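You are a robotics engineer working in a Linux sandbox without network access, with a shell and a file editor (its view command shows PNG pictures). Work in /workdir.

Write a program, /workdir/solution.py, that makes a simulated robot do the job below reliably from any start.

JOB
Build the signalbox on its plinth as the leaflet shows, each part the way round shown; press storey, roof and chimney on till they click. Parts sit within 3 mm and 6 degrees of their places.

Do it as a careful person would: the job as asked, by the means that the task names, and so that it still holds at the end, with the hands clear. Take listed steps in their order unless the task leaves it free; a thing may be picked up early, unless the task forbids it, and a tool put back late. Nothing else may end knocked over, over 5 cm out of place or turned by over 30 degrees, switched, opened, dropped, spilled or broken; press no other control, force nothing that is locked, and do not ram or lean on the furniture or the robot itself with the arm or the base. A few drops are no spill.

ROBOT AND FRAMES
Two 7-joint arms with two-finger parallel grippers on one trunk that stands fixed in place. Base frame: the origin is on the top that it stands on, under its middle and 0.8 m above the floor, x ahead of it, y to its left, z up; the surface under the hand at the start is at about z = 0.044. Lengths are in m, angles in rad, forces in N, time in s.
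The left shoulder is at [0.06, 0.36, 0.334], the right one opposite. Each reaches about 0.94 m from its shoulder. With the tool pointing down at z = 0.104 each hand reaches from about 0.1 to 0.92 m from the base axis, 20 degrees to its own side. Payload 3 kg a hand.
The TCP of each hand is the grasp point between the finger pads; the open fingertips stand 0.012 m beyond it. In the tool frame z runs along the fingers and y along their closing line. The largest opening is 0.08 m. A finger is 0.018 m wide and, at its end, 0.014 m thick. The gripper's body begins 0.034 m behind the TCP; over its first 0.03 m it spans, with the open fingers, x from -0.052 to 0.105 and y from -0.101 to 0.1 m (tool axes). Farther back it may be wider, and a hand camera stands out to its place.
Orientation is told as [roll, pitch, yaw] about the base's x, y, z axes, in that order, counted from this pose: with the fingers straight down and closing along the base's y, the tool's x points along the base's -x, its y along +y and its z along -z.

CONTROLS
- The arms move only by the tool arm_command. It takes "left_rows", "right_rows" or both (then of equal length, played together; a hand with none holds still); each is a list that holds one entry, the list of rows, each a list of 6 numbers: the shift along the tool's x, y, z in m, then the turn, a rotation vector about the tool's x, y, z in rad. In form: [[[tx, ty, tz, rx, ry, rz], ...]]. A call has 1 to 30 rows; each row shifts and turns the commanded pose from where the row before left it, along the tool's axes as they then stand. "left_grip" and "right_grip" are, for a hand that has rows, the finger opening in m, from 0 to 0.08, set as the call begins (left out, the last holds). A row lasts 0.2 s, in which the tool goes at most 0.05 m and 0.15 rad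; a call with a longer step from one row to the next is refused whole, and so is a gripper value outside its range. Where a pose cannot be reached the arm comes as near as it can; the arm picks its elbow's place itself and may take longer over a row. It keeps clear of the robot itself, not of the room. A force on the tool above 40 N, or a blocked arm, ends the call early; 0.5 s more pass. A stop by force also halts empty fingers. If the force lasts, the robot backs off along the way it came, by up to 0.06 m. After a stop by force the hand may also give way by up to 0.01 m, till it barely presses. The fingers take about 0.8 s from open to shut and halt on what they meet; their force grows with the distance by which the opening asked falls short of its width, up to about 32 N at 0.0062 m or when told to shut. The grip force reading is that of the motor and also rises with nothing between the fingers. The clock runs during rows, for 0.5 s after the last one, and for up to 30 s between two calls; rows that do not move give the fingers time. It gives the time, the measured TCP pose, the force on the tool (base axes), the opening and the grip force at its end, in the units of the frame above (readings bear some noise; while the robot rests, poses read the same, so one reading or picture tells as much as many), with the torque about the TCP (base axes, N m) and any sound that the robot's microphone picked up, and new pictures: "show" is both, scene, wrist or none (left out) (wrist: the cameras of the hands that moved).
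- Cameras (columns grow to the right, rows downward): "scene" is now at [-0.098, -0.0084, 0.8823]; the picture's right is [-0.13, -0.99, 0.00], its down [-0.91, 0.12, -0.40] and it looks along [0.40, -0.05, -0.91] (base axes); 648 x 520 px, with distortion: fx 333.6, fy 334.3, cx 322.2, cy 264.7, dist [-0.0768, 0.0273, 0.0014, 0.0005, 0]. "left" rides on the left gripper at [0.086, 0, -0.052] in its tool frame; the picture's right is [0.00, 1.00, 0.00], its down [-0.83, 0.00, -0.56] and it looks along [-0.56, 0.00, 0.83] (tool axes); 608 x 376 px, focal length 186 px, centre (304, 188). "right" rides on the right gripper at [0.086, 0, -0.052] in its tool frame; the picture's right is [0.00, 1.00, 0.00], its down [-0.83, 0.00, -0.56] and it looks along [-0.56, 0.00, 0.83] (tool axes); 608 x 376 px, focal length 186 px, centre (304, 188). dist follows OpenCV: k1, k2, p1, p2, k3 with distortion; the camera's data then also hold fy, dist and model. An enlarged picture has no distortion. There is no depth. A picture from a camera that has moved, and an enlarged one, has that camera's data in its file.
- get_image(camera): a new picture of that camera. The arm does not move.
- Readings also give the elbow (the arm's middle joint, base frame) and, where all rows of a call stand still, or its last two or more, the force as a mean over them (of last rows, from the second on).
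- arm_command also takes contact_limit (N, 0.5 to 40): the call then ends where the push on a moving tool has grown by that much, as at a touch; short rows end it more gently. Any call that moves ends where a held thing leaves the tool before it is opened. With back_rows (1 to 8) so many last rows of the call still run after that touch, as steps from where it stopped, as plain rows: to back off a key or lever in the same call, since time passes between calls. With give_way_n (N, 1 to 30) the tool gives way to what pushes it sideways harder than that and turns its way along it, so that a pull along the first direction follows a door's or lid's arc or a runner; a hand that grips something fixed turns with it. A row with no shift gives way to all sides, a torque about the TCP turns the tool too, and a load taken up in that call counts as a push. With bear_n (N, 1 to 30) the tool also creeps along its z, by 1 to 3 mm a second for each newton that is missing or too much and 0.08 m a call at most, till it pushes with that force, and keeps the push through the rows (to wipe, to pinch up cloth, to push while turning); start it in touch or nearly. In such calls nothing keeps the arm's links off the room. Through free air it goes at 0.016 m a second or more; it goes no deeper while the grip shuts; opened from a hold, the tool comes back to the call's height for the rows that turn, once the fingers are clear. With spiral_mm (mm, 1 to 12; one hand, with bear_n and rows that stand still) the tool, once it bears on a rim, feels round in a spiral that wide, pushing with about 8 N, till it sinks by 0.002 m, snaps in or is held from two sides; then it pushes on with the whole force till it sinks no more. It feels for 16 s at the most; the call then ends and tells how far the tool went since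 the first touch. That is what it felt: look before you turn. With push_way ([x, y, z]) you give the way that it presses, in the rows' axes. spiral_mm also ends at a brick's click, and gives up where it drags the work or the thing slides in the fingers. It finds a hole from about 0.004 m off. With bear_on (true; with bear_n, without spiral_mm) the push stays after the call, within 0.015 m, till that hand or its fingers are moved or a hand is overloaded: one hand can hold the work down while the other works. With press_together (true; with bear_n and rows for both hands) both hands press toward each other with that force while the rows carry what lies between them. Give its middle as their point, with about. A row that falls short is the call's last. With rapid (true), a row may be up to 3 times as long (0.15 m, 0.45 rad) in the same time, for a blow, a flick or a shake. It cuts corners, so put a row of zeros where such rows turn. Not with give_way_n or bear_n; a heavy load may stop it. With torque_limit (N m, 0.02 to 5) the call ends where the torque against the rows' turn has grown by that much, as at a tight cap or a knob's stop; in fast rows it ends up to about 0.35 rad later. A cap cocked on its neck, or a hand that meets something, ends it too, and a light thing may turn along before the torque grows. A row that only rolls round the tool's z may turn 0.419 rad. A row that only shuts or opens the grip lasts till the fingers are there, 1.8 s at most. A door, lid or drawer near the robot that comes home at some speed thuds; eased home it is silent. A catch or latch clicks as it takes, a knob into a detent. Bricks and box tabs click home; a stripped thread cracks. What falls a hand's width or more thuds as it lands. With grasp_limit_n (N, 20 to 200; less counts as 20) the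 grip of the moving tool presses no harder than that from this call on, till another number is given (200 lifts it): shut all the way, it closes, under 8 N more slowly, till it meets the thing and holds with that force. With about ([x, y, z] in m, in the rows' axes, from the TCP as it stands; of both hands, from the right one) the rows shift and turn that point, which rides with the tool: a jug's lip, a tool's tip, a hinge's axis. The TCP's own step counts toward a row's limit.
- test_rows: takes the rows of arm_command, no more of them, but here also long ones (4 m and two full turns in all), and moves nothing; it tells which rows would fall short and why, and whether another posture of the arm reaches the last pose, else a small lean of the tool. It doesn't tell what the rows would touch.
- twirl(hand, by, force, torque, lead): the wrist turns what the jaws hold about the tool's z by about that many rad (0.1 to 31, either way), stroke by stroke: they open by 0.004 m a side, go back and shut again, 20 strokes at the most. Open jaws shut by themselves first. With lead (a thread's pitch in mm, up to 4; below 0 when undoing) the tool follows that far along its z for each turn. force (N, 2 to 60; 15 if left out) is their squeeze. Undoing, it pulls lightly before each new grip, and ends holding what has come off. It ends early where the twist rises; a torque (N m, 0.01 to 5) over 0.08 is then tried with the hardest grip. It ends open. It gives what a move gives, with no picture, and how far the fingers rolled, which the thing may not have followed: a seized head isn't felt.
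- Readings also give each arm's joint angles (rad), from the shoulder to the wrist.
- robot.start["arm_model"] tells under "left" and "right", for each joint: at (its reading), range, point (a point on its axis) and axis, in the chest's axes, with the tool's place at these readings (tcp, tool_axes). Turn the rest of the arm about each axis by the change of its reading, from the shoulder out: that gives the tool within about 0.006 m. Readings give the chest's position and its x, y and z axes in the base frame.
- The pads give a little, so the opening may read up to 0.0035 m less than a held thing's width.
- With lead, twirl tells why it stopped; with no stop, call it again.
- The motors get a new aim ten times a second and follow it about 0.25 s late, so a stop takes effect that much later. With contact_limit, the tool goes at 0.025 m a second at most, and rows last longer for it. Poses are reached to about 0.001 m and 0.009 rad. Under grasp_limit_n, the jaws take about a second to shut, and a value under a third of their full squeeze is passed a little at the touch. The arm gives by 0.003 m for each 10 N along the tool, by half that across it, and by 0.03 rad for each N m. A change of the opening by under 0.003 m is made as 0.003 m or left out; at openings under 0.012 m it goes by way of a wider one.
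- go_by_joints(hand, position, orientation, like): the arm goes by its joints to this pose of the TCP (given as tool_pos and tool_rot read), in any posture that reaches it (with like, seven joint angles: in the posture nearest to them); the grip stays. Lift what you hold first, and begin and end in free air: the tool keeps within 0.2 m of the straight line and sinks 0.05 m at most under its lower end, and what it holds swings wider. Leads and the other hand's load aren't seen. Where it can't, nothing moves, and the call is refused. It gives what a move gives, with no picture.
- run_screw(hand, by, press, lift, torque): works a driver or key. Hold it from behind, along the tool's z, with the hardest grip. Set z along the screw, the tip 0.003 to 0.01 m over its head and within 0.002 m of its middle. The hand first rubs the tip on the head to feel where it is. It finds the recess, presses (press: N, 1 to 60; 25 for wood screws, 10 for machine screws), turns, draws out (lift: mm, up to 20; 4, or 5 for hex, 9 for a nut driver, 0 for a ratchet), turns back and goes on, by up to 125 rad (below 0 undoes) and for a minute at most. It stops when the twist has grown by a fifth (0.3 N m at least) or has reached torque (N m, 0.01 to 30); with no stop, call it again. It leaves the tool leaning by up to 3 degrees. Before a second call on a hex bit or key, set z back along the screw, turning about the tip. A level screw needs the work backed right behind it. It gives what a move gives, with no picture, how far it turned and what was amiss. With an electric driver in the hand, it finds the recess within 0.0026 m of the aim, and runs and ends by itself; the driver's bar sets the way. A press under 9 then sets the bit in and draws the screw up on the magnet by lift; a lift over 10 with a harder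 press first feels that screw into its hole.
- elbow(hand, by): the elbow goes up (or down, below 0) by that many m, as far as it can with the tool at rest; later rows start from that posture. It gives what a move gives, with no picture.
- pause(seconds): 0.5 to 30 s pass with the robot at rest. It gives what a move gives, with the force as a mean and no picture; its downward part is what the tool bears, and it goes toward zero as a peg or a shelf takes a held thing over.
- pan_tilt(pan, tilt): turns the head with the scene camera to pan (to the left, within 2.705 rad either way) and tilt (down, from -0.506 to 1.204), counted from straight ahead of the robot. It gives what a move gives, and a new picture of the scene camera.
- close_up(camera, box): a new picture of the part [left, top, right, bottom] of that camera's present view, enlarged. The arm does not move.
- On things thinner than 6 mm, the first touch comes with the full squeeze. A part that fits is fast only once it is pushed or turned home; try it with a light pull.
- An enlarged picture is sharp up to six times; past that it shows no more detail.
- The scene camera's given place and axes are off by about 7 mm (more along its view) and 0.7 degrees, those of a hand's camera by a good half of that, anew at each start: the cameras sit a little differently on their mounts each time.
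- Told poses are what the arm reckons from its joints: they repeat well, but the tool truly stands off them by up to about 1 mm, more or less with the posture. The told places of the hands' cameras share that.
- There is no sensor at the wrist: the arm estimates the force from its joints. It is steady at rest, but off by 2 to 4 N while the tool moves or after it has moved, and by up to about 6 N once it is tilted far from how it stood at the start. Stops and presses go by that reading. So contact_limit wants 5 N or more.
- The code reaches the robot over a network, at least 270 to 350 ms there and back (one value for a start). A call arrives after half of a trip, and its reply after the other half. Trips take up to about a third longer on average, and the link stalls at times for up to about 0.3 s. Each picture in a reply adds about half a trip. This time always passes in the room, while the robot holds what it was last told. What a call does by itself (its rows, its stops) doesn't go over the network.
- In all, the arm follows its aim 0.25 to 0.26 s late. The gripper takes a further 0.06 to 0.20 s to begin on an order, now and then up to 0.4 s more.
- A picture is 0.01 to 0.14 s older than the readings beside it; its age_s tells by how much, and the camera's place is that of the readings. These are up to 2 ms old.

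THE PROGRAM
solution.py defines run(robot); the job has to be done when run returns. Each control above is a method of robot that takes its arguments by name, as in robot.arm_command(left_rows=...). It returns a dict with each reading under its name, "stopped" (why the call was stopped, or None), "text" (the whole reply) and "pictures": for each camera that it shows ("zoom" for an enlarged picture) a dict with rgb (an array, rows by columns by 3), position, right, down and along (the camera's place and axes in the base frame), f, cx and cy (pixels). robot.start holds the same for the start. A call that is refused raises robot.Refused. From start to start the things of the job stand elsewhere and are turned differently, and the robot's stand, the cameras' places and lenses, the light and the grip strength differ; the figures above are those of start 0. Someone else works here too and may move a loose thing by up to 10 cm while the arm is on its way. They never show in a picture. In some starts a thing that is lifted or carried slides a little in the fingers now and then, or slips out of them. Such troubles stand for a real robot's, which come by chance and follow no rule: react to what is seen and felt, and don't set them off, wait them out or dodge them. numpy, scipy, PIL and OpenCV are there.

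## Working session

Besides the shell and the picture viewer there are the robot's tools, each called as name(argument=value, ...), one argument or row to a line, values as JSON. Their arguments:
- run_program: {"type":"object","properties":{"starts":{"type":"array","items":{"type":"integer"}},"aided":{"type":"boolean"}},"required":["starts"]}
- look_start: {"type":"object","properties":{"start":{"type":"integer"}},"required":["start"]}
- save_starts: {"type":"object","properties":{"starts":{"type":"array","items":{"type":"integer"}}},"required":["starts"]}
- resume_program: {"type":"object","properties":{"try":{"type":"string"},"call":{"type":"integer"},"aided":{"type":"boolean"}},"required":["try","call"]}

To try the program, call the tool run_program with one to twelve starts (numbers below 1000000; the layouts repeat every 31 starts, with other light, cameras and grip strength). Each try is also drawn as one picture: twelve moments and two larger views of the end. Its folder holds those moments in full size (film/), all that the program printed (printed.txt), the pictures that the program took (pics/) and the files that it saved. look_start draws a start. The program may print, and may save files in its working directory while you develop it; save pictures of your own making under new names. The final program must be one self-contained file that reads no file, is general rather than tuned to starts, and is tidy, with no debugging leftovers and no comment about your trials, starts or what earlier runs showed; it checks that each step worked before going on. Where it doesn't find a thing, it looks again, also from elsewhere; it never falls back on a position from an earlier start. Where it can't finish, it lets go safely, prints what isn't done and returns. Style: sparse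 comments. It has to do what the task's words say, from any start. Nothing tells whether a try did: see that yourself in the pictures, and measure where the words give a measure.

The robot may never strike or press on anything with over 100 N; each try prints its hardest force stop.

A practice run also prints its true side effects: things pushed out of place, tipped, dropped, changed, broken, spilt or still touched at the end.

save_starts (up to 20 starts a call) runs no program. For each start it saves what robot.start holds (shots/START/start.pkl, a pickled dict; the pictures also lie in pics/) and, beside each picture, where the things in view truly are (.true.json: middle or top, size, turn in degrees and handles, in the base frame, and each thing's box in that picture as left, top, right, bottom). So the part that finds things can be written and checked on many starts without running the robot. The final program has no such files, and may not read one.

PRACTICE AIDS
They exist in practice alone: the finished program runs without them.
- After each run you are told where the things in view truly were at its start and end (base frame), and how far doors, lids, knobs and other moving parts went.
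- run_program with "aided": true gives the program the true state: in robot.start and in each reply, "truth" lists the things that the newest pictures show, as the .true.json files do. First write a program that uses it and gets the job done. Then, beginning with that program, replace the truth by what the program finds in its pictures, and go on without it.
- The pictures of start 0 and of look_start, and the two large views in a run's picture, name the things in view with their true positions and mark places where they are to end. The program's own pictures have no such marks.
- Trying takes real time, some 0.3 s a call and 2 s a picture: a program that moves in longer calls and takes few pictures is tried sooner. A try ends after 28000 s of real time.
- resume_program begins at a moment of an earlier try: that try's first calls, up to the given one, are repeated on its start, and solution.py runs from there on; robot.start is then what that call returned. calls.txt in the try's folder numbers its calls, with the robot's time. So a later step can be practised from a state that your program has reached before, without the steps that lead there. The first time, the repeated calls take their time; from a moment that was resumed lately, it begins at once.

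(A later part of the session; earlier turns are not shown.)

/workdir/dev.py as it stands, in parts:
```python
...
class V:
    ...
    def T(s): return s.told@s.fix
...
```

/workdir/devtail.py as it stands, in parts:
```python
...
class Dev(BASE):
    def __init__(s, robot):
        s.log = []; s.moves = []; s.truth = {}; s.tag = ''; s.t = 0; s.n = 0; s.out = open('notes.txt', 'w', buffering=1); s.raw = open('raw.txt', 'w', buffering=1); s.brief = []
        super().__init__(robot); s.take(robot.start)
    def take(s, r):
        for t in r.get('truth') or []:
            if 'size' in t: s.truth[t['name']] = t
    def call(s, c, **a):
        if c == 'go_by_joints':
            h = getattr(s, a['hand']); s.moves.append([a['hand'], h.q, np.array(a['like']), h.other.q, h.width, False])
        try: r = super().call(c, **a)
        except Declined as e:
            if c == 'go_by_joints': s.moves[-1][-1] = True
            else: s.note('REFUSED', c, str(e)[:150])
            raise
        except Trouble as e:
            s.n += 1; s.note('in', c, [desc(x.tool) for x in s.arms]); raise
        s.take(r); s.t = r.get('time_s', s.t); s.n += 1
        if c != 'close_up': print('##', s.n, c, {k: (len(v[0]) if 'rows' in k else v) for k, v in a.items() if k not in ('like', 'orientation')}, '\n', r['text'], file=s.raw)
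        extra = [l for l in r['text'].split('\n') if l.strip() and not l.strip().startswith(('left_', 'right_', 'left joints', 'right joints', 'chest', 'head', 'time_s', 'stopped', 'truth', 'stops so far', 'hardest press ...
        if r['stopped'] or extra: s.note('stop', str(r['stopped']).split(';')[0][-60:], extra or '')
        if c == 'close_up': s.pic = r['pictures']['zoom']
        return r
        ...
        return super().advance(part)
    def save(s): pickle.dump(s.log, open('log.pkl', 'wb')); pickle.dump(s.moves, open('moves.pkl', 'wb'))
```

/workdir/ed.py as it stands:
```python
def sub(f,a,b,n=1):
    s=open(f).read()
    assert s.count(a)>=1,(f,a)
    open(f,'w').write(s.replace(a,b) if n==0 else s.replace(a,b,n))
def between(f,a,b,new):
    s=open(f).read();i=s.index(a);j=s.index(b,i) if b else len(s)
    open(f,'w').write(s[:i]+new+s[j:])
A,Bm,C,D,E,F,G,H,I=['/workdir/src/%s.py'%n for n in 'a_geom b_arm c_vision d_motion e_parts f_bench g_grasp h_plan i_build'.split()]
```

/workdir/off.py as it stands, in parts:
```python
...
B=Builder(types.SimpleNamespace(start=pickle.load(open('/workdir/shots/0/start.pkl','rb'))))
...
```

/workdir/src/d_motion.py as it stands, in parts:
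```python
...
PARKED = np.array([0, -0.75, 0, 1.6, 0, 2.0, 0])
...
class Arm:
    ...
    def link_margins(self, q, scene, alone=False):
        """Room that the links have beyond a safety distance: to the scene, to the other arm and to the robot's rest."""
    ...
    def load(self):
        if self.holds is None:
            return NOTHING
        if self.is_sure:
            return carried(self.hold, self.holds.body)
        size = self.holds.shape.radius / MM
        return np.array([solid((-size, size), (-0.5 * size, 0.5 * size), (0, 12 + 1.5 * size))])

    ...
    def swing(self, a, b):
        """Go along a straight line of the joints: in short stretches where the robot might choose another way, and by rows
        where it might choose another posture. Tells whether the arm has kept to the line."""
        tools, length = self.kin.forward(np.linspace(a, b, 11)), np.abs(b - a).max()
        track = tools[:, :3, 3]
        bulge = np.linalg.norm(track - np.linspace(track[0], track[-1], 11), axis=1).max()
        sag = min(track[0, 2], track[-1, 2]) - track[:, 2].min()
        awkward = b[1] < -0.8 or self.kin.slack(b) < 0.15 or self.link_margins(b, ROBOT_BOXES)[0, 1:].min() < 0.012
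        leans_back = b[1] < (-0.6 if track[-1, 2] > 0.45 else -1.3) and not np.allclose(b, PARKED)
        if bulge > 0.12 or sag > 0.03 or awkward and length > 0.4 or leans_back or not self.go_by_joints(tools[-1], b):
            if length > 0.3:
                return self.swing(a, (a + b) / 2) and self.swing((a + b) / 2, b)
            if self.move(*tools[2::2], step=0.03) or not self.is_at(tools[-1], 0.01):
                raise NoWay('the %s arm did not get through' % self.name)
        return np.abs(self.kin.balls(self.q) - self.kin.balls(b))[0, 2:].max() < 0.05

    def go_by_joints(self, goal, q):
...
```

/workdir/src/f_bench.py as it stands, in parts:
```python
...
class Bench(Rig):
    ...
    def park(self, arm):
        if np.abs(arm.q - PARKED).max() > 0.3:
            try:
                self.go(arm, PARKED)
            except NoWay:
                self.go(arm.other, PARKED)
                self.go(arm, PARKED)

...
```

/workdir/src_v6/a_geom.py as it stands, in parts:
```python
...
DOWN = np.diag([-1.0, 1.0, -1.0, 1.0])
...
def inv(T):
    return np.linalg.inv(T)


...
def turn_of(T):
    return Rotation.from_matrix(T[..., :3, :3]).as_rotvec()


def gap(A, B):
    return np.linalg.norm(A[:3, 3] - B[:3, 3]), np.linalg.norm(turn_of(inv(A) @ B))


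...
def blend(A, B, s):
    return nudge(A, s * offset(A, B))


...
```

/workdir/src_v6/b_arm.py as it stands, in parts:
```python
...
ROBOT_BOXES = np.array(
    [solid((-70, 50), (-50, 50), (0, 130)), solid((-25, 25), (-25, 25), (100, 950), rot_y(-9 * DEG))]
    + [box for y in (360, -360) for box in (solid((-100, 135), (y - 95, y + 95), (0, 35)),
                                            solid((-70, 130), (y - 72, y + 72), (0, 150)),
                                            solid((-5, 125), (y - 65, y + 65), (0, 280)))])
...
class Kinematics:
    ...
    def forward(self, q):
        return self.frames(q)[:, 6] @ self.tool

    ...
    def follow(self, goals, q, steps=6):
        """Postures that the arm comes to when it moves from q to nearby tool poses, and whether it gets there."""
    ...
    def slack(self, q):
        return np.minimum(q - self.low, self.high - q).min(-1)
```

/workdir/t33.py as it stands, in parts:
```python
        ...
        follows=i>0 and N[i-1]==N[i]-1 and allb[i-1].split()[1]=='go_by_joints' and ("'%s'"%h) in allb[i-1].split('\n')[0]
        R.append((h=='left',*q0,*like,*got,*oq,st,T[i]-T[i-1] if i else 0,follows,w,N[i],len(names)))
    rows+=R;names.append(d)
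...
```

```bash
cd /workdir && cat build_dev.sh && cat > body.py <<'EOF'
def run(robot):
    d = Dev(robot); a = d.right
    def go(q, tag=''):
        q = np.array(q, float); t = d.t; q0 = a.q.copy()
        try: ok = a.go_by_joints(a.kin.forward(q)[0], q)
        except Trouble as e: ok = str(e)[:40]
        print(tag, ok, 'extra %.1f' % (d.t - t - 1.28 * np.abs(a.q - q0).max()), 'dev %.2f' % np.abs(a.q - q).max(), np.round(a.q, 2) if np.abs(a.q - q).max() > 0.1 else '')
    d.park(a); d.park(d.left)
    S = np.array([0.098, -0.75, -0.024, 1.6, -0.045, 2.004, 0.051]); G = np.array([0.07, 0.48, 0.33, 1.42, 0.66, 2.56, -2.36])
    for f in (1, 1, 0.75, 0.5):
        go(PARKED, 'park'); go(S, 'S'); go(S + f * (G - S), 'G%.2f' % f)
EOF
sh build_dev.sh
```

```text
cd /workdir; (cat src/[a-h]_*.py; sed '/^def run(robot)/,$d' src/i_build.py; echo "BASE = Builder"; cat devtail.py body.py) > solution.py; python3 -c "import ast;ast.parse(open('solution.py').read())"
```

run_program(
  starts=[228],
)

```text
start 228: the program ran to its end; ended at 52 s after 22 calls; force stops 0; side effects: none; picture: runs/031_start228/film.png
truly, at the start (base frame, m): long blind wall middle [0.497, 0.26, 0.044], turned -90.0 degrees; short blind wall middle [0.407, 0.26, 0.044], turned -90.0 degrees; door wall middle [0.362, 0.26, 0.044], turned -90.0 degrees; window wall middle [0.452, 0.26, 0.044], turned -90.0 degrees; plank floor middle [0.252, 0.334, 0.022], turned 68.0 degrees; lever frame middle [0.306, -0.232, 0.034], turned 104.0 degrees; black model heater middle [0.257, -0.31, 0.036], turned -90.0 degrees; green staircase middle [0.162, -0.086, 0.032], turned -73.0 degrees; glazed storey middle [0.301, 0.11, 0.042], turned -113.0 degrees; slate roof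 middle [0.267, -0.093, 0.031], turned -105.0 degrees; brick chimney middle [0.291, -0.323, 0.022], turned -163.0 degrees; tied bundle of pipes middle [0.577, -0.116, 0.072], turned -90.0 degrees; pipe with the small wire loop middle [0.613, -0.105, 0.071], turned -90.0 degrees; yellow wagon middle [0.594, -0.122, 0.04], turned -90.0 degrees; model yard hut middle [0.691, -0.086, 0.075], turned -90.0 degrees; yellow wagon fourth wheelset middle [0.594, -0.009, 0.024], turned to -0.0 degrees (shut 0.0, open 360.0)
truly, at the end (base frame, m): long blind wall middle [0.497, 0.26, 0.044], turned -90.0 degrees; short blind wall middle [0.407, 0.26, 0.044], turned -90.0 degrees; door wall middle [0.362, 0.26, 0.044], turned -90.0 degrees; window wall middle [0.452, 0.26, 0.044], turned -90.0 degrees; plank floor middle [0.252, 0.334, 0.022], turned 68.0 degrees; lever frame middle [0.306, -0.232, 0.034], turned 104.0 degrees; black model heater middle [0.257, -0.31, 0.036], turned -90.0 degrees; green staircase middle [0.162, -0.086, 0.032], turned -73.0 degrees; glazed storey middle [0.301, 0.11, 0.042], turned -113.0 degrees; slate roof middle [0.267, -0.093, 0.031], turned -105.0 degrees; brick chimney middle [0.291, -0.323, 0.022], turned -163.0 degrees
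truly, parts that move: yellow wagon fourth wheelset turns from 0 (shut) to 360 (open) degrees: -0 at the start, -0 to -0 on the way, -0 at the end; digger stick turns from 0 (shut) to 28 (open) degrees: -0 at the start, -0 to -0 on the way, -0 at the end; servo push rod turns from 0 (shut) to 80 (open) degrees: 0 at the start, 0 to 0 on the way, 0 at the end
park True extra 1.0 dev 0.01 
S True extra 1.0 dev 0.01 
G1.00 True extra 1.2 dev 0.06 
park True extra 1.1 dev 0.00 
S True extra 1.1 dev 0.02 
G1.00 True extra 1.1 dev 0.06 
park True extra 1.2 dev 0.01 
S True extra 1.1 dev 0.01 
G0.75 True extra 1.1 dev 0.04 
park True extra 1.1 dev 0.01 
S True extra 1.0 dev 0.01 
G0.50 True extra 1.2 dev 0.02
```

```bash
cd /workdir && cat > body.py <<'EOF'
def run(robot):
    robot.start.setdefault('arm_model', pickle.load(open('/workdir/shots/0/start.pkl', 'rb'))['arm_model'])
    d = Dev(robot); a = d.left
    def go(q, tag=''):
        q = np.array(q, float); t = d.t; q0 = a.q.copy()
        try: ok = a.go_by_joints(a.kin.forward(q)[0], q)
        except Trouble as e: ok = str(e)[:40]
        print(tag, ok, 'extra %.1f' % (d.t - t - 1.28 * np.abs(a.q - q0).max()), 'dev %.2f' % np.abs(a.q - q).max(), np.round(a.q, 2) if np.abs(a.q - q).max() > 0.1 else '')
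    S = a.q.copy(); G = np.array([0.07, 0.48, 0.33, 1.42, 0.66, 2.56, -2.36]); off = np.array([0.45, 0, 0, 0, 0, 0, 0])
    go(S + off, 'S+'); go(G + off, 'G+'); go(S + off, 'S+'); go(S, 'S')
    for f in np.arange(1, 6) / 5: go(S + f * (G - S), 'G%.2f' % f)
    go(S, 'S'); go(G, 'G')
EOF
sh build_dev.sh; grep -n "arm_model" mkres.py
```

```text
18:    robot.start.setdefault('arm_model', model)
38:'''%base64.b64encode(zlib.compress(pickle.dumps((S,pickle.load(open('shots/0/start.pkl','rb'))['arm_model'])))))
```

resume_program(
  try="030_start228",
  call=489,
)

```text
start 228: the program ran to its end; ended at 1024 s after 11 calls; force stops 0; side effects: sb chimney is still touched; picture: runs/032_start228/film.png
truly, at the start (base frame, m): long blind wall middle [0.497, 0.26, 0.044], turned -90.0 degrees; short blind wall middle [0.407, 0.26, 0.044], turned -90.0 degrees; door wall middle [0.362, 0.26, 0.044], turned -90.0 degrees; window wall middle [0.452, 0.26, 0.044], turned -90.0 degrees; plank floor middle [0.252, 0.334, 0.022], turned 68.0 degrees; lever frame middle [0.306, -0.232, 0.034], turned 104.0 degrees; black model heater middle [0.257, -0.31, 0.036], turned -90.0 degrees; green staircase middle [0.162, -0.086, 0.032], turned -73.0 degrees; glazed storey middle [0.301, 0.11, 0.042], turned -113.0 degrees; slate roof middle [0.267, -0.093, 0.031], turned -105.0 degrees; brick chimney middle [0.291, -0.323, 0.022], turned -163.0 degrees; tied bundle of pipes middle [0.577, -0.116, 0.072], turned -90.0 degrees; pipe with the small wire loop middle [0.613, -0.105, 0.071], turned -90.0 degrees; yellow wagon middle [0.594, -0.122, 0.04], turned -90.0 degrees; model yard hut middle [0.691, -0.086, 0.075], turned -90.0 degrees; yellow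 wagon fourth wheelset middle [0.594, -0.009, 0.024], turned to -0.0 degrees (shut 0.0, open 360.0)
truly, at the end (base frame, m): long blind wall middle [0.456, 0.08, 0.054], turned 90.0 degrees; short blind wall middle [0.43, 0.028, 0.054], turned -180.0 degrees; door wall middle [0.43, 0.132, 0.054], turned -180.0 degrees; window wall middle [0.403, 0.08, 0.054], turned -90.0 degrees; plank floor middle [0.43, 0.08, 0.088], turned -90.0 degrees; lever frame middle [0.422, 0.073, 0.108], turned 90.0 degrees; green staircase middle [0.162, -0.086, 0.032], turned -73.0 degrees; glazed storey middle [0.43, 0.08, 0.116], turned -90.0 degrees; slate roof middle [0.43, 0.08, 0.157], turned -90.0 degrees; brick chimney middle [0.43, 0.111, 0.453], turned 0.0 degrees; stone plinth middle [0.43, 0.068, 0.049], turned -90.0 degrees
truly, parts that move: yellow wagon fourth wheelset turns from 0 (shut) to 360 (open) degrees: -0 at the start, -0 to -0 on the way, -0 at the end; bucket link turns from 0 (shut) to 80 (open) degrees: 0 at the start, 0 to 0 on the way, 0 at the end; servo push rod turns from 0 (shut) to 80 (open) degrees: 0 at the start, 0 to 0 on the way, 0 at the end; bucket rocker turns from 0 (shut) to 80 (open) degrees: -0 at the start, -0 to -0 on the way, -0 at the end; digger stick turns from 0 (shut) to 28 (open) degrees: -0 at the start, -0 to -0 on the way, -0 at the end; yellow wagon coupling loop turns from 0 (shut) to 50 (open) degrees: -0 at the start, -0 to -0 on the way, -0 at the end; lifting hook turns from 0 (shut) to 70 (open) degrees: -0 at the start, -0 to -0 on the way, -0 at the end; red wagon fourth wheelset turns from 0 (shut) to 360 (open) degrees: 0 at the start, 0 to 0 on the way, 0 at the end
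S+ True extra 999.3 dev 0.02 
G+ True extra 2.0 dev 0.04 
S+ True extra 1.9 dev 0.02 
S True extra 1.1 dev 0.01 
G0.20 True extra 1.1 dev 0.01 
G0.40 True extra 1.1 dev 0.02 
G0.60 True extra 1.0 dev 0.10 [ 0.19 -0.01  0.08  1.49  0.38  2.34 -1.39]
G0.80 True extra 1.1 dev 0.02 
G1.00 True extra 1.0 dev 0.06 
S stopped (left hand): the arm was blocked extra 1.6 dev 2.36 [-0.06  0.22  0.33  1.59  0.73  2.4  -2.31]
G True extra 1.2 dev 0.07
```

```bash
cd /workdir && grep -A22 "## 10 " runs/032_start228/raw.txt | grep -E "left_tool|left_joint|leant|hardest"; sed -i "s/follows,w,N\[i\],len(names)))/follows,w,N[i],len(names),float(re.search(h+r'_gripper_force: ([-\\\\d.]+)',b).group(1))))/" t33.py && python3 t33.py >/dev/null && cat > t34.py <<'EOF'
from off import *
np.set_printoptions(precision=2,suppress=True,linewidth=220)
D,names=pickle.load(open('gbj2.pkl','rb'))
L=np.abs(D[:,15:22]-D[:,1:8]).max(1);dt=D[:,30];f=(D[:,31]>0)&(D[:,29]==0);held=(D[:,35]>15)&(D[:,32]>0.001);ex=dt-1.28*L
for lo,hi in zip([0,.15,.3,.5,.8,1.2,2],[.15,.3,.5,.8,1.2,2,4]):
    for nm,ff in(('held ',held),('empty',~held)):
        m=f&ff&(L>=lo)&(L<hi);r=ex[m]
        if m.any(): print('%.2f'%lo,nm,m.sum(),np.quantile(r,[0,.05,.5,.9,.97,.99,1]),(r>1.65).mean().round(3))
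m=np.flatnonzero(f&held&(L>0.8))
for i in m[np.argsort(-ex[m])][:25]:
    r=D[i];a=B.left if r[0] else B.right;T=a.kin.forward(np.linspace(r[1:8],r[8:15],21))
    up=T[:,2,:3];tilt=np.arccos(np.clip(up@up[0],-1,1));tilt2=np.arccos(np.clip(up@up[-1],-1,1))
    print(names[int(r[34])][-12:],int(r[33]),'ex %.1f L %.1f'%(ex[i],L[i]),'tilt end %.2f max %.2f excess %.2f'%(tilt[-1],tilt.max(),(tilt+tilt2).max()-tilt[-1]))
print()
m=m[ex[m]<1.4];o=[]
for i in m:
    r=D[i];a=B.left if r[0] else B.right;T=a.kin.forward(np.linspace(r[1:8],r[8:15],21))
    up=T[:,2,:3];tilt=np.arccos(np.clip(up@up[0],-1,1));tilt2=np.arccos(np.clip(up@up[-1],-1,1));o.append((tilt[-1],tilt.max()-tilt[-1],(tilt+tilt2).max()-tilt[-1]))
print(np.quantile(o,[.1,.5,.9,.97,1],axis=0))
EOF
python3 t34.py
```

```text
left_tool_pos: [0.4276, 0.1336, 0.5014]
left_tool_rot: [-0.03, -1.276, -2.852]
left_joint angles: [-0.061, 0.218, 0.326, 1.592, 0.731, 2.4, -2.311]
the left wrist leant on something, up to 56 N
0.00 held  71 [0.92 0.99 1.1  1.25 1.3  1.34 1.39] 0.0
0.00 empty 235 [0.94 0.97 1.07 1.21 1.43 1.85 2.25] 0.03
0.15 held  165 [0.97 1.02 1.14 1.36 1.88 1.9  1.96] 0.067
0.15 empty 1421 [0.9  0.99 1.1  1.26 1.73 1.94 5.2 ] 0.035
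0.30 held  150 [0.94 0.99 1.17 1.5  1.84 1.95 2.19] 0.08
0.30 empty 1126 [ 0.89  0.99  1.11  1.37  1.86  2.09 31.71] 0.054
0.50 held  104 [0.99 1.02 1.25 1.95 2.2  2.49 3.88] 0.163
0.50 empty 746 [0.87 1.05 1.27 1.9  2.08 2.25 2.63] 0.134
0.80 held  123 [1.01 1.05 1.26 1.57 1.98 2.55 2.84] 0.073
0.80 empty 627 [0.96 1.04 1.27 1.5  1.85 2.13 2.29] 0.049
1.20 held  91 [1.02 1.1  1.34 1.72 2.17 2.8  3.19] 0.176
1.20 empty 539 [0.99 1.06 1.17 1.57 1.73 1.94 2.35] 0.052
2.00 held  36 [1.08 1.12 1.32 2.02 2.56 2.63 2.65] 0.25
2.00 empty 246 [1.04 1.09 1.24 1.5  1.86 1.9  2.03] 0.081
/020_start39 309 ex 3.2 L 1.3 tilt end 1.31 max 1.31 excess 0.26
/020_start39 536 ex 2.8 L 1.1 tilt end 1.10 max 1.10 excess 0.07
029_start211 765 ex 2.8 L 1.9 tilt end 1.52 max 1.52 excess 0.52
/020_start39 538 ex 2.6 L 2.3 tilt end 0.84 max 0.84 excess 0.65
029_start187 270 ex 2.6 L 1.1 tilt end 0.85 max 0.85 excess 0.16
028_start181 391 ex 2.6 L 2.1 tilt end 0.92 max 0.92 excess 0.28
024_start125 82 ex 2.5 L 1.5 tilt end 1.62 max 1.62 excess 0.13
/020_start45 492 ex 2.4 L 0.9 tilt end 0.68 max 0.68 excess 0.01
028_start176 125 ex 2.2 L 2.6 tilt end 1.46 max 1.46 excess 0.49
030_start242 540 ex 2.1 L 2.9 tilt end 0.01 max 0.31 excess 0.60
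030_start234 471 ex 2.1 L 1.1 tilt end 0.62 max 0.62 excess 0.07
028_start176 212 ex 2.0 L 1.8 tilt end 1.12 max 1.12 excess 0.05
028_start176 420 ex 2.0 L 4.4 tilt end 0.74 max 0.74 excess 0.75
028_start181 404 ex 1.9 L 1.8 tilt end 0.68 max 0.68 excess 0.53
030_start242 102 ex 1.9 L 1.2 tilt end 1.84 max 1.84 excess 0.00
028_start159 127 ex 1.9 L 1.8 tilt end 1.37 max 1.37 excess 0.09
029_start187 396 ex 1.9 L 2.3 tilt end 0.00 max 0.07 excess 0.14
024_start125 109 ex 1.9 L 1.4 tilt end 0.95 max 0.95 excess 0.00
023_start108 250 ex 1.8 L 1.1 tilt end 0.86 max 0.86 excess 0.00
023_start110 387 ex 1.8 L 1.1 tilt end 0.40 max 0.40 excess 0.12
/020_start39 537 ex 1.8 L 1.1 tilt end 0.77 max 0.77 excess 0.08
023_start103 222 ex 1.8 L 1.3 tilt end 0.29 max 0.30 excess 0.15
028_start176 235 ex 1.8 L 2.0 tilt end 1.24 max 1.24 excess 0.25
028_start181 307 ex 1.7 L 3.4 tilt end 0.78 max 0.78 excess 0.63
029_start211 111 ex 1.7 L 2.0 tilt end 1.13 max 1.13 excess 0.08

[[0.   0.   0.01]
 [0.31 0.   0.07]
 [0.95 0.09 0.25]
 [1.37 0.15 0.56]
 [1.79 0.79 1.59]]
```

```bash
cd /workdir && cat > t35.py <<'EOF'
from off import *
np.set_printoptions(precision=2,suppress=True,linewidth=220)
D,names=pickle.load(open('gbj2.pkl','rb'))
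dq=np.abs(D[:,15:22]-D[:,1:8]);L=dq.max(1);dt=D[:,30];f=(D[:,31]>0)&(D[:,29]==0);held=(D[:,35]>15)&(D[:,32]>0.001);ex=dt-1.28*L
m=np.flatnonzero(f&(L>0.45));X=[]
for i in m:
    r=D[i];a=B.left if r[0] else B.right;T=a.kin.forward(np.linspace(r[1:8],r[15:22],21))
    s=np.linalg.norm(np.diff(T[:,:3,3],axis=0),axis=1);w=np.linalg.norm(turn_of(T[1:,:3,:3]@T[:-1,:3,:3].transpose(0,2,1)),axis=1)
    X.append((s.sum(),w.sum(),np.abs(r[8:15]-PARKED).max()<0.01,r[9],np.abs(r[15:22]-r[8:15]).max()))
X=np.array(X);e=~held[m]
for k,n in enumerate(('dist/L','turn/L')):
    z=X[:,k]/L[m];edges=np.quantile(z[e],np.linspace(0,1,9))
    for lo,hi in zip(edges,edges[1:]):
        s=e&(z>=lo)&(z<=hi);print(n,'%.2f'%lo,s.sum(),np.quantile(ex[m][s],[.05,.5,.9,.97]))
for p in(0,1):
    s=e&(X[:,2]==p);print('parked',p,s.sum(),np.quantile(ex[m][s],[.05,.5,.9,.97,.99]))
s=np.flatnonzero(e&(ex[m]>1.8)&(L[m]>1))
for j in s[:30]: print(names[int(D[m[j],34])][-12:],int(D[m[j],33]),'ex %.1f'%ex[m[j]],dq[m[j]],X[j])
EOF
python3 t35.py
```

```text
dist/L 0.00 288 [1.04 1.19 1.38 1.51]
dist/L 0.10 288 [1.04 1.18 1.65 1.86]
dist/L 0.16 288 [1.05 1.19 1.47 1.66]
dist/L 0.22 288 [1.05 1.25 1.61 1.89]
dist/L 0.28 288 [1.06 1.23 1.52 1.83]
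dist/L 0.33 288 [1.05 1.22 1.52 1.97]
dist/L 0.41 288 [1.07 1.31 1.6  2.14]
dist/L 0.54 288 [1.07 1.33 2.02 2.1 ]
turn/L 0.00 288 [1.1  1.25 1.49 1.63]
turn/L 0.27 288 [1.05 1.27 1.58 1.82]
turn/L 0.76 288 [1.04 1.21 1.46 1.85]
turn/L 0.97 288 [1.05 1.24 1.55 2.06]
turn/L 1.16 288 [1.05 1.23 1.57 2.  ]
turn/L 1.30 288 [1.06 1.21 1.84 2.04]
turn/L 1.42 288 [1.05 1.18 1.52 1.92]
turn/L 1.64 288 [1.04 1.25 1.73 2.05]
parked 0 1805 [1.05 1.23 1.58 1.98 2.14]
parked 1 498 [1.06 1.24 1.59 2.   2.08]
/019_start33 143 ex 1.9 [0.29 0.78 0.18 0.37 0.09 0.2  1.62] [0.39 2.12 0.   0.5  0.07]
/020_start36 111 ex 1.9 [0.19 0.78 0.23 0.34 0.06 0.23 1.4 ] [0.37 1.86 0.   0.5  0.05]
/020_start36 312 ex 1.9 [1.94 0.48 0.5  0.03 0.66 0.27 0.67] [ 0.29  3.16  0.   -0.05  0.15]
/020_start36 387 ex 1.8 [1.56 0.24 0.08 0.76 0.78 0.49 0.9 ] [ 0.39  1.41  0.   -1.05  0.  ]
/020_start39 233 ex 2.3 [1.5  0.11 0.27 0.06 0.35 0.23 0.11] [0.75 1.47 0.   0.09 0.02]
/020_start39 258 ex 1.8 [2.26 0.66 0.07 0.33 0.85 0.93 0.49] [ 0.26  3.14  0.   -0.6   0.04]
/020_start41 343 ex 2.0 [0.48 0.57 0.32 0.07 1.41 0.85 0.  ] [ 0.21  1.77  0.   -0.33  0.03]
/020_start41 396 ex 1.9 [0.31 0.42 0.44 0.21 0.01 0.27 1.02] [ 0.22  1.29  0.   -0.65  0.02]
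/020_start45 76 ex 1.9 [0.11 0.94 0.09 0.46 0.28 0.15 1.14] [0.39 1.33 0.   0.83 0.01]
/020_start45 308 ex 1.9 [2.35 0.34 0.98 0.55 0.56 0.48 0.45] [ 0.36  1.92  0.   -1.24  0.06]
/020_start45 312 ex 2.0 [2.55 1.27 0.67 0.21 1.44 0.75 0.16] [0.32 3.15 0.   0.03 0.08]
/020_start51 397 ex 1.8 [2.11 0.17 0.91 0.44 0.65 0.17 0.5 ] [ 0.42  2.18  0.   -1.05  0.01]
/020_start51 669 ex 2.0 [0.16 1.01 0.25 0.68 0.01 0.06 1.21] [0.4  1.6  0.   0.96 0.01]
/020_start51 704 ex 2.1 [0.17 1.01 0.25 0.69 0.01 0.06 1.2 ] [0.4  1.6  0.   0.96 0.02]
/020_start51 720 ex 1.9 [0.51 1.32 0.43 0.15 0.83 1.   0.65] [ 0.17  2.09  0.   -0.58  0.05]
/020_start61 232 ex 1.8 [1.63 0.73 0.52 0.22 0.61 0.17 0.76] [0.25 3.16 0.   0.06 0.14]
/020_start61 408 ex 1.9 [1.84 0.44 0.33 0.05 1.25 0.09 1.02] [ 0.24  2.98  0.   -0.1   0.05]
023_start100 549 ex 2.0 [0.41 0.66 0.05 0.51 0.47 0.54 2.28] [ 0.55  2.67  1.   -0.75  0.  ]
023_start108 448 ex 1.8 [0.13 0.6  0.36 0.67 0.46 0.09 1.07] [0.27 1.85 0.   0.96 0.06]
023_start108 593 ex 1.9 [2.48 0.43 2.61 0.74 1.02 1.02 1.23] [0.38 0.65 0.   0.07 0.03]
023_start112 72 ex 1.8 [0.09 0.78 0.11 0.23 0.28 0.11 1.14] [0.39 1.32 0.   0.83 0.  ]
024_start125 134 ex 1.9 [1.8  0.7  1.78 1.88 1.72 0.21 0.9 ] [ 0.64  2.78  0.   -0.31  0.06]
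029_start211 353 ex 1.9 [2.38 0.12 0.12 0.2  0.6  0.52 0.49] [ 0.32  3.16  0.   -0.39  0.03]
029_start211 412 ex 2.4 [0.13 0.72 0.41 1.6  0.94 0.41 1.11] [0.55 2.14 0.   0.19 0.05]
029_start211 437 ex 1.8 [2.4  0.14 0.1  0.19 0.59 0.52 0.48] [ 0.32  3.15  0.   -0.39  0.03]
029_start211 444 ex 1.8 [2.4  0.15 0.11 0.19 0.59 0.52 0.48] [ 0.32  3.16  0.   -0.25  0.04]
029_start211 498 ex 1.9 [2.34 0.14 0.16 0.19 0.58 0.51 0.5 ] [ 0.32  3.15  0.   -0.39  0.03]
029_start211 548 ex 1.9 [2.37 0.15 0.14 0.19 0.58 0.52 0.49] [ 0.32  3.16  0.   -0.39  0.02]
029_start216 256 ex 1.8 [2.07 0.14 0.76 0.75 0.57 0.22 0.01] [ 0.4   1.86  1.   -0.75  0.  ]
030_start242 359 ex 1.9 [2.37 0.14 0.14 0.19 0.58 0.52 0.49] [ 0.32  3.16  0.   -0.39  0.02]
```

```bash
cd /workdir && cat > t36.py <<'EOF'
from off import *
np.set_printoptions(precision=3,suppress=True,linewidth=220)
k=B.left.kin
S=np.array([0.098,-0.75,-0.024,1.6,-0.045,2.004,0.051]);G=np.array([0.07,0.48,0.33,1.42,0.66,2.56,-2.36])
def rpy(T): return Rotation.from_matrix((T@DOWN)[:3,:3]).as_euler('xyz')
for a,b,q in((S,G,np.array([0.066,-0.628,-0.026,2.122,0.81,1.66,-1.58])),(G,S,np.array([-0.061,0.218,0.326,1.592,0.731,2.4,-2.311]))):
    A,Bb,Q=k.forward(np.array([a,b,q]));print('stop',Q[:3,3],rpy(Q),'rel turn',turn_of(Bb@inv(A)),'done',turn_of(Q@inv(A)))
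    ts=np.linspace(0,1,101)
    J=k.forward(np.linspace(a,b,101));t=np.argmin([gap(T,Q)[1] for T in J]);print(' joint',ts[t],gap(J[t],Q))
    C=[blend(A,Bb,t) for t in ts];t=np.argmin([gap(T,Q)[1] for T in C]);print(' slerp',ts[t],gap(C[t],Q))
    qq=a
    for T in C[:t+1]: qq=k.follow(T[None],qq)[0][0]
    print('  follow',qq)
    print(' path turn',np.linalg.norm(turn_of(J[1:,:3,:3]@J[:-1,:3,:3].transpose(0,2,1)),axis=1).sum())
EOF
python3 t36.py
```

```text
stop [0.391 0.194 0.611] [ 0.034 -0.822 -1.711] rel turn [-1.736  0.01  -2.611] done [-0.436 -0.416 -1.647]
 joint 0.54 (np.float64(0.032158869950654805), np.float64(0.9180890602248952))
 slerp 0.53 (np.float64(0.04381479189274538), np.float64(0.616719342650082))
  follow [ 0.77  -0.652 -0.615  2.106  0.683  1.795 -0.988]
 path turn 3.5015552505594996
stop [0.428 0.133 0.502] [-0.03  -1.275 -2.852] rel turn [ 1.736 -0.01   2.611] done [ 0.028 -0.185  0.256]
 joint 0.05 (np.float64(0.03762577518054115), np.float64(0.2680550870471179))
 slerp 0.07 (np.float64(0.024287796948863745), np.float64(0.2185427868742279))
  follow [ 0.026  0.326  0.261  1.58   0.766  2.497 -2.212]
 path turn 3.5015552505595005
```

```bash
cd /workdir && cat > e1.py <<'EOF'
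from ed import *
sub(D,"""        awkward = b[1] < -0.8 or self.kin.slack(b) < 0.15 or self.link_margins(b, ROBOT_BOXES)[0, 1:].min() < 0.012
""","""        awkward = (self.holds or self.width < 0.002 or b[1] < -0.8 or self.kin.slack(b) < 0.15
                   or self.link_margins(b, ROBOT_BOXES)[0, 1:].min() < 0.012)
""")
sub(D,"awkward and length > 0.4 or","awkward and length > 0.45 or")
sub('devtail.py',"""        try: r = super().call(c, **a)
""","""        cpu = time.process_time() - s.cpu
        try: r = super().call(c, **a)
""")
sub('devtail.py',"""        s.take(r); s.t =""","""        s.cpu = time.process_time()
        if c == 'go_by_joints': s.spans.append((a['hand'], s.moves[-1][1], s.moves[-1][2], h.q, bool(h.holds), r['time_s'] - s.t - cpu, s.n, s.last))
        s.last = c
        s.take(r); s.t =""")
sub('devtail.py',"s.log = []; s.moves = [];","s.cpu = 0; s.last = ''; s.spans = []; s.log = []; s.moves = [];")
sub('devtail.py',"pickle.dump(s.moves, open('moves.pkl', 'wb'))","pickle.dump(s.moves, open('moves.pkl', 'wb')); pickle.dump(s.spans, open('spans.pkl', 'wb'))")
EOF
python3 e1.py; sed -n 187,215p runs/030_start242/notes.txt | cut -c1-200; grep -n -B5 -A2 "TROUBLE" runs/030_start245/notes.txt | cut -c1-220
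```

```text
[457 971s p105] review chimney 0.79
[457 971s p105] grasp right 0.0 way 0 merit 0.33 onward 0.9 seat [ 0.   2.8 25. ] [  0. -15. -90.]
[457 971s p105] grasp left 0.0 way 1 merit 0.16 onward 0.95 seat [ 0.  -3.6 27.9] [  0. -15.  90.]
[457 971s p105] grasp left 0.02 way 0 merit 0.23 onward 0.82 seat [ 0.  -3.3 26.3] [  0. -30.  90.]
[457 971s p105] ===== chimney
[494 1036s p107] examine chimney 0.83 [0.92 0.93] [0.38 0.35]
[494 1036s p107] found chimney [ 293.1 -271.6   21. ] [ 11.8  86.7 -89.1] [0.95 0.95]
[495 1036s p108] review lever frame 0.75
[495 1036s p108] review roof 0.73
[495 1036s p108] grasp left 0.24 way 0 merit 0.24 onward 1.0 seat [ 9.5 -0.  19.8] [-90.   0. -90.]
[504 1061s p109] before grasp 0.94 200 [-0.25 -1.01 -0.01  0.14  0.17 -0.13]
[506 1066s p109] gripped 38.9 39.7 [-0.6 -2.7  1.1]
[508 1068s p109] deliver seat 0.66 [  50.2 -119.9   -2. ] [179.8 -90.    0. ]
[511 1072s p110] gauge 0.92 175 [ 0.25 -0.84  0.07  0.13  0.43 -0.06] [0.92 0.7  0.69 0.77]
[513 1077s p110] stop hand): the force on the tool changed by as much as was asked 
[515 1080s p110] ===== lever frame
[526 1103s p112] examine lever frame 0.83 [0.95 0.95] [0.4 0.3]
[526 1103s p112] found lever frame [ 181.9 -312.8    0.4] [-0.1 -0.1 91.7] [0.94 0.88]
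[526 1103s p112] grasp left 0.02 way 0 merit 0.23 onward 0.82 seat [ 0.  -3.3 26.3] [  0. -30.  90.]
[526 1103s p112] grasp left 0.02 way 0 merit 0.23 onward 0.82 seat [ 0.   3.3 26.3] [  0. -30. -90.]
[534 1124s p113] before grasp 0.86 539 [-0.5  -1.    0.48 -0.03  0.22 -0.07]
[536 1129s p113] gripped 55.2 56.0 [-0.9 -0.3  2.4]
[538 1131s p113] deliver seat 0.27 [ 6.  -9.  64.8] [  0.   0. 180.]
[544 1146s p114] steady left 0.85 597 [ 0.62  0.31  0.19  0.09 -0.15 -0.2 ]
[545 1146s p115] steady right 0.92 625 [ 1.63  0.87  0.19 -0.07 -0.16 -0.24]
[545 1146s p115] gauge 0.88 968 [ 1.78 -0.6  -0.56 -0.33  0.68  0.33] [0.9  0.85 0.85 0.85]
[546 1151s p115] lower None
[547 1151s p116] steady left 0.84 512 [ 0.71  0.26  0.32 -0.02 -0.09 -0.26]
[548 1151s p117] steady right 0.89 543 [ 1.77  0.84  0.39 -0.04 -0.11 -0.25]
106-[210 441s p67] review floor 0.63
107-[210 441s p67] review roof 0.58
108-[212 445s p68] door -1 -1.0 -1.0
109-[212 445s p68] grasp right 0.89 way 0 merit 0.98 onward 0.99 seat [-0.9  0.  36.5] [ 0. -6.  0.]
110-[223 467s p69] before grasp 0.19 1515 [-1.99  1.41 -0.7   0.23  0.38  0.43]
111:[223 467s p69] TROUBLE the storey is no longer where it was
112-[223 467s p69] ===== floor
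113-[232 484s p71] examine floor 0.72 [0.83 0.87] [0.32 0.27]
--
133-[282 596s p88] found floor [199.1 285.   11.3] [  19.1    4.9 -103.3] [0.91 0.9 ]
134-[283 596s p89] review storey 0.76
135-[283 596s p89] grasp left 0.05 way 0 merit 0.32 onward 0.82 seat [ 6.  -5.2 26. ] [  0. -30. -90.]
136-[291 613s p90] before grasp 0.88 621 [ 0.02 -0.73  0.1  -0.2  -0.26 -0.01]
137-[292 615s p90] stop None ["left hand out of reach, approached as far as the arm can: row 7 (row 7: the arm would meet the robot's body; short by 0.004 m and 0.0 rad)"]
138:[293 616s p90] TROUBLE the fingers met something on the way to the floor
139-[300 636s p92] examine floor 0.73 [0.84 0.84] [0.32 0.3 ]
140-[300 636s p92] found floor [199.1 285.1  11.2] [  19.1    4.9 -103.3] [0.93 0.92]
141-[301 636s p93] grasp left 0.01 way 0 merit 0.32 onward 0.82 seat [ 6.  -5.2 26. ] [  0. -30. -90.]
142-[309 652s p94] before grasp 0.88 621 [ 0.09 -0.74  0.25 -0.27 -0.31  0.02]
143-[310 654s p94] stop None ["left hand out of reach, approached as far as the arm can: row 7 (row 7: the arm would meet the robot's body; short by 0.004 m and 0.0 rad)"]
144:[311 656s p94] TROUBLE the fingers met something on the way to the floor
145-[318 675s p96] examine floor 0.74 [0.86 0.83] [0.32 0.3 ]
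146-[318 675s p96] found floor [199.3 285.   11.4] [  19.2    4.9 -103.3] [0.93 0.9 ]
147-[319 675s p97] grasp left 0.0 way 0 merit 0.32 onward 0.82 seat [ 6.  -5.2 26. ] [  0. -30. -90.]
148-[327 691s p98] before grasp 0.89 621 [ 0.17 -0.59  0.08 -0.22 -0.24 -0.05]
149-[328 694s p98] stop None ["left hand out of reach, approached as far as the arm can: row 7 (row 7: the arm would meet the robot's body; short by 0.004 m and 0.0 rad)"]
150:[329 695s p98] TROUBLE the fingers met something on the way to the floor
151-[336 714s p100] examine floor 0.74 [0.87 0.85] [0.33 0.3 ]
152-[336 714s p100] found floor [199.4 285.2  11.3] [  19.2    5.  -103.3] [0.92 0.89]
153-[337 714s p101] grasp left 0.0 way 0 merit 0.32 onward 0.82 seat [ 6.  -5.2 26. ] [  0. -30. -90.]
154-[337 714s p101] grasp right 0.01 way 0 merit 0.11 onward 0.08 stage [ 6.   0.8 27.5] [  0. -45. -90.]
155-[337 714s p101] grasp left 0.0 way 0 merit 0.32 onward 0.82 seat [ 6.  -5.2 26. ] [  0. -30. -90.]
156-[345 738s p102] before grasp 0.88 621 [-0.13 -0.8   0.21 -0.23 -0.23  0.02]
157-[346 741s p102] stop None ["left hand out of reach, approached as far as the arm can: row 7 (row 7: the arm would meet the robot's body; short by 0.004 m and 0.0 rad)"]
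158:[347 742s p102] TROUBLE the fingers met something on the way to the floor
159-[354 761s p104] examine floor 0.73 [0.86 0.84] [0.32 0.3 ]
160-[354 761s p104] found floor [199.4 284.9  11.3] [  19.2    4.9 -103.3] [0.93 0.92]
--
177-[389 863s p111] grasp left 0.0 way 0 merit 0.2 onward 0.82 seat [ 6.  -4.5 27.3] [  0. -30. -90.]
178-[389 863s p111] grasp right 0.01 way 0 merit 0.11 onward 0.08 stage [ 6.   0.8 27.5] [  0. -45. -90.]
179-[389 863s p111] grasp left 0.0 way 0 merit 0.2 onward 0.82 seat [ 6.  -4.5 27.3] [  0. -30. -90.]
180-[397 888s p112] before grasp 0.88 621 [ 0.25 -0.6   0.21 -0.2  -0.11 -0.03]
181-[398 891s p112] stop None ["left hand out of reach, approached as far as the arm can: row 6 (row 6: the arm would meet the robot's body; short by 0.004 m and 0.0 rad)"]
182:[399 892s p112] TROUBLE the fingers met something on the way to the floor
183-[407 913s p114] examine floor 0.73 [0.85 0.81] [0.33 0.29]
184-[407 913s p114] found floor [199.9 285.4  11.5] [  20.4    4.5 -101.3] [0.94 0.91]
```

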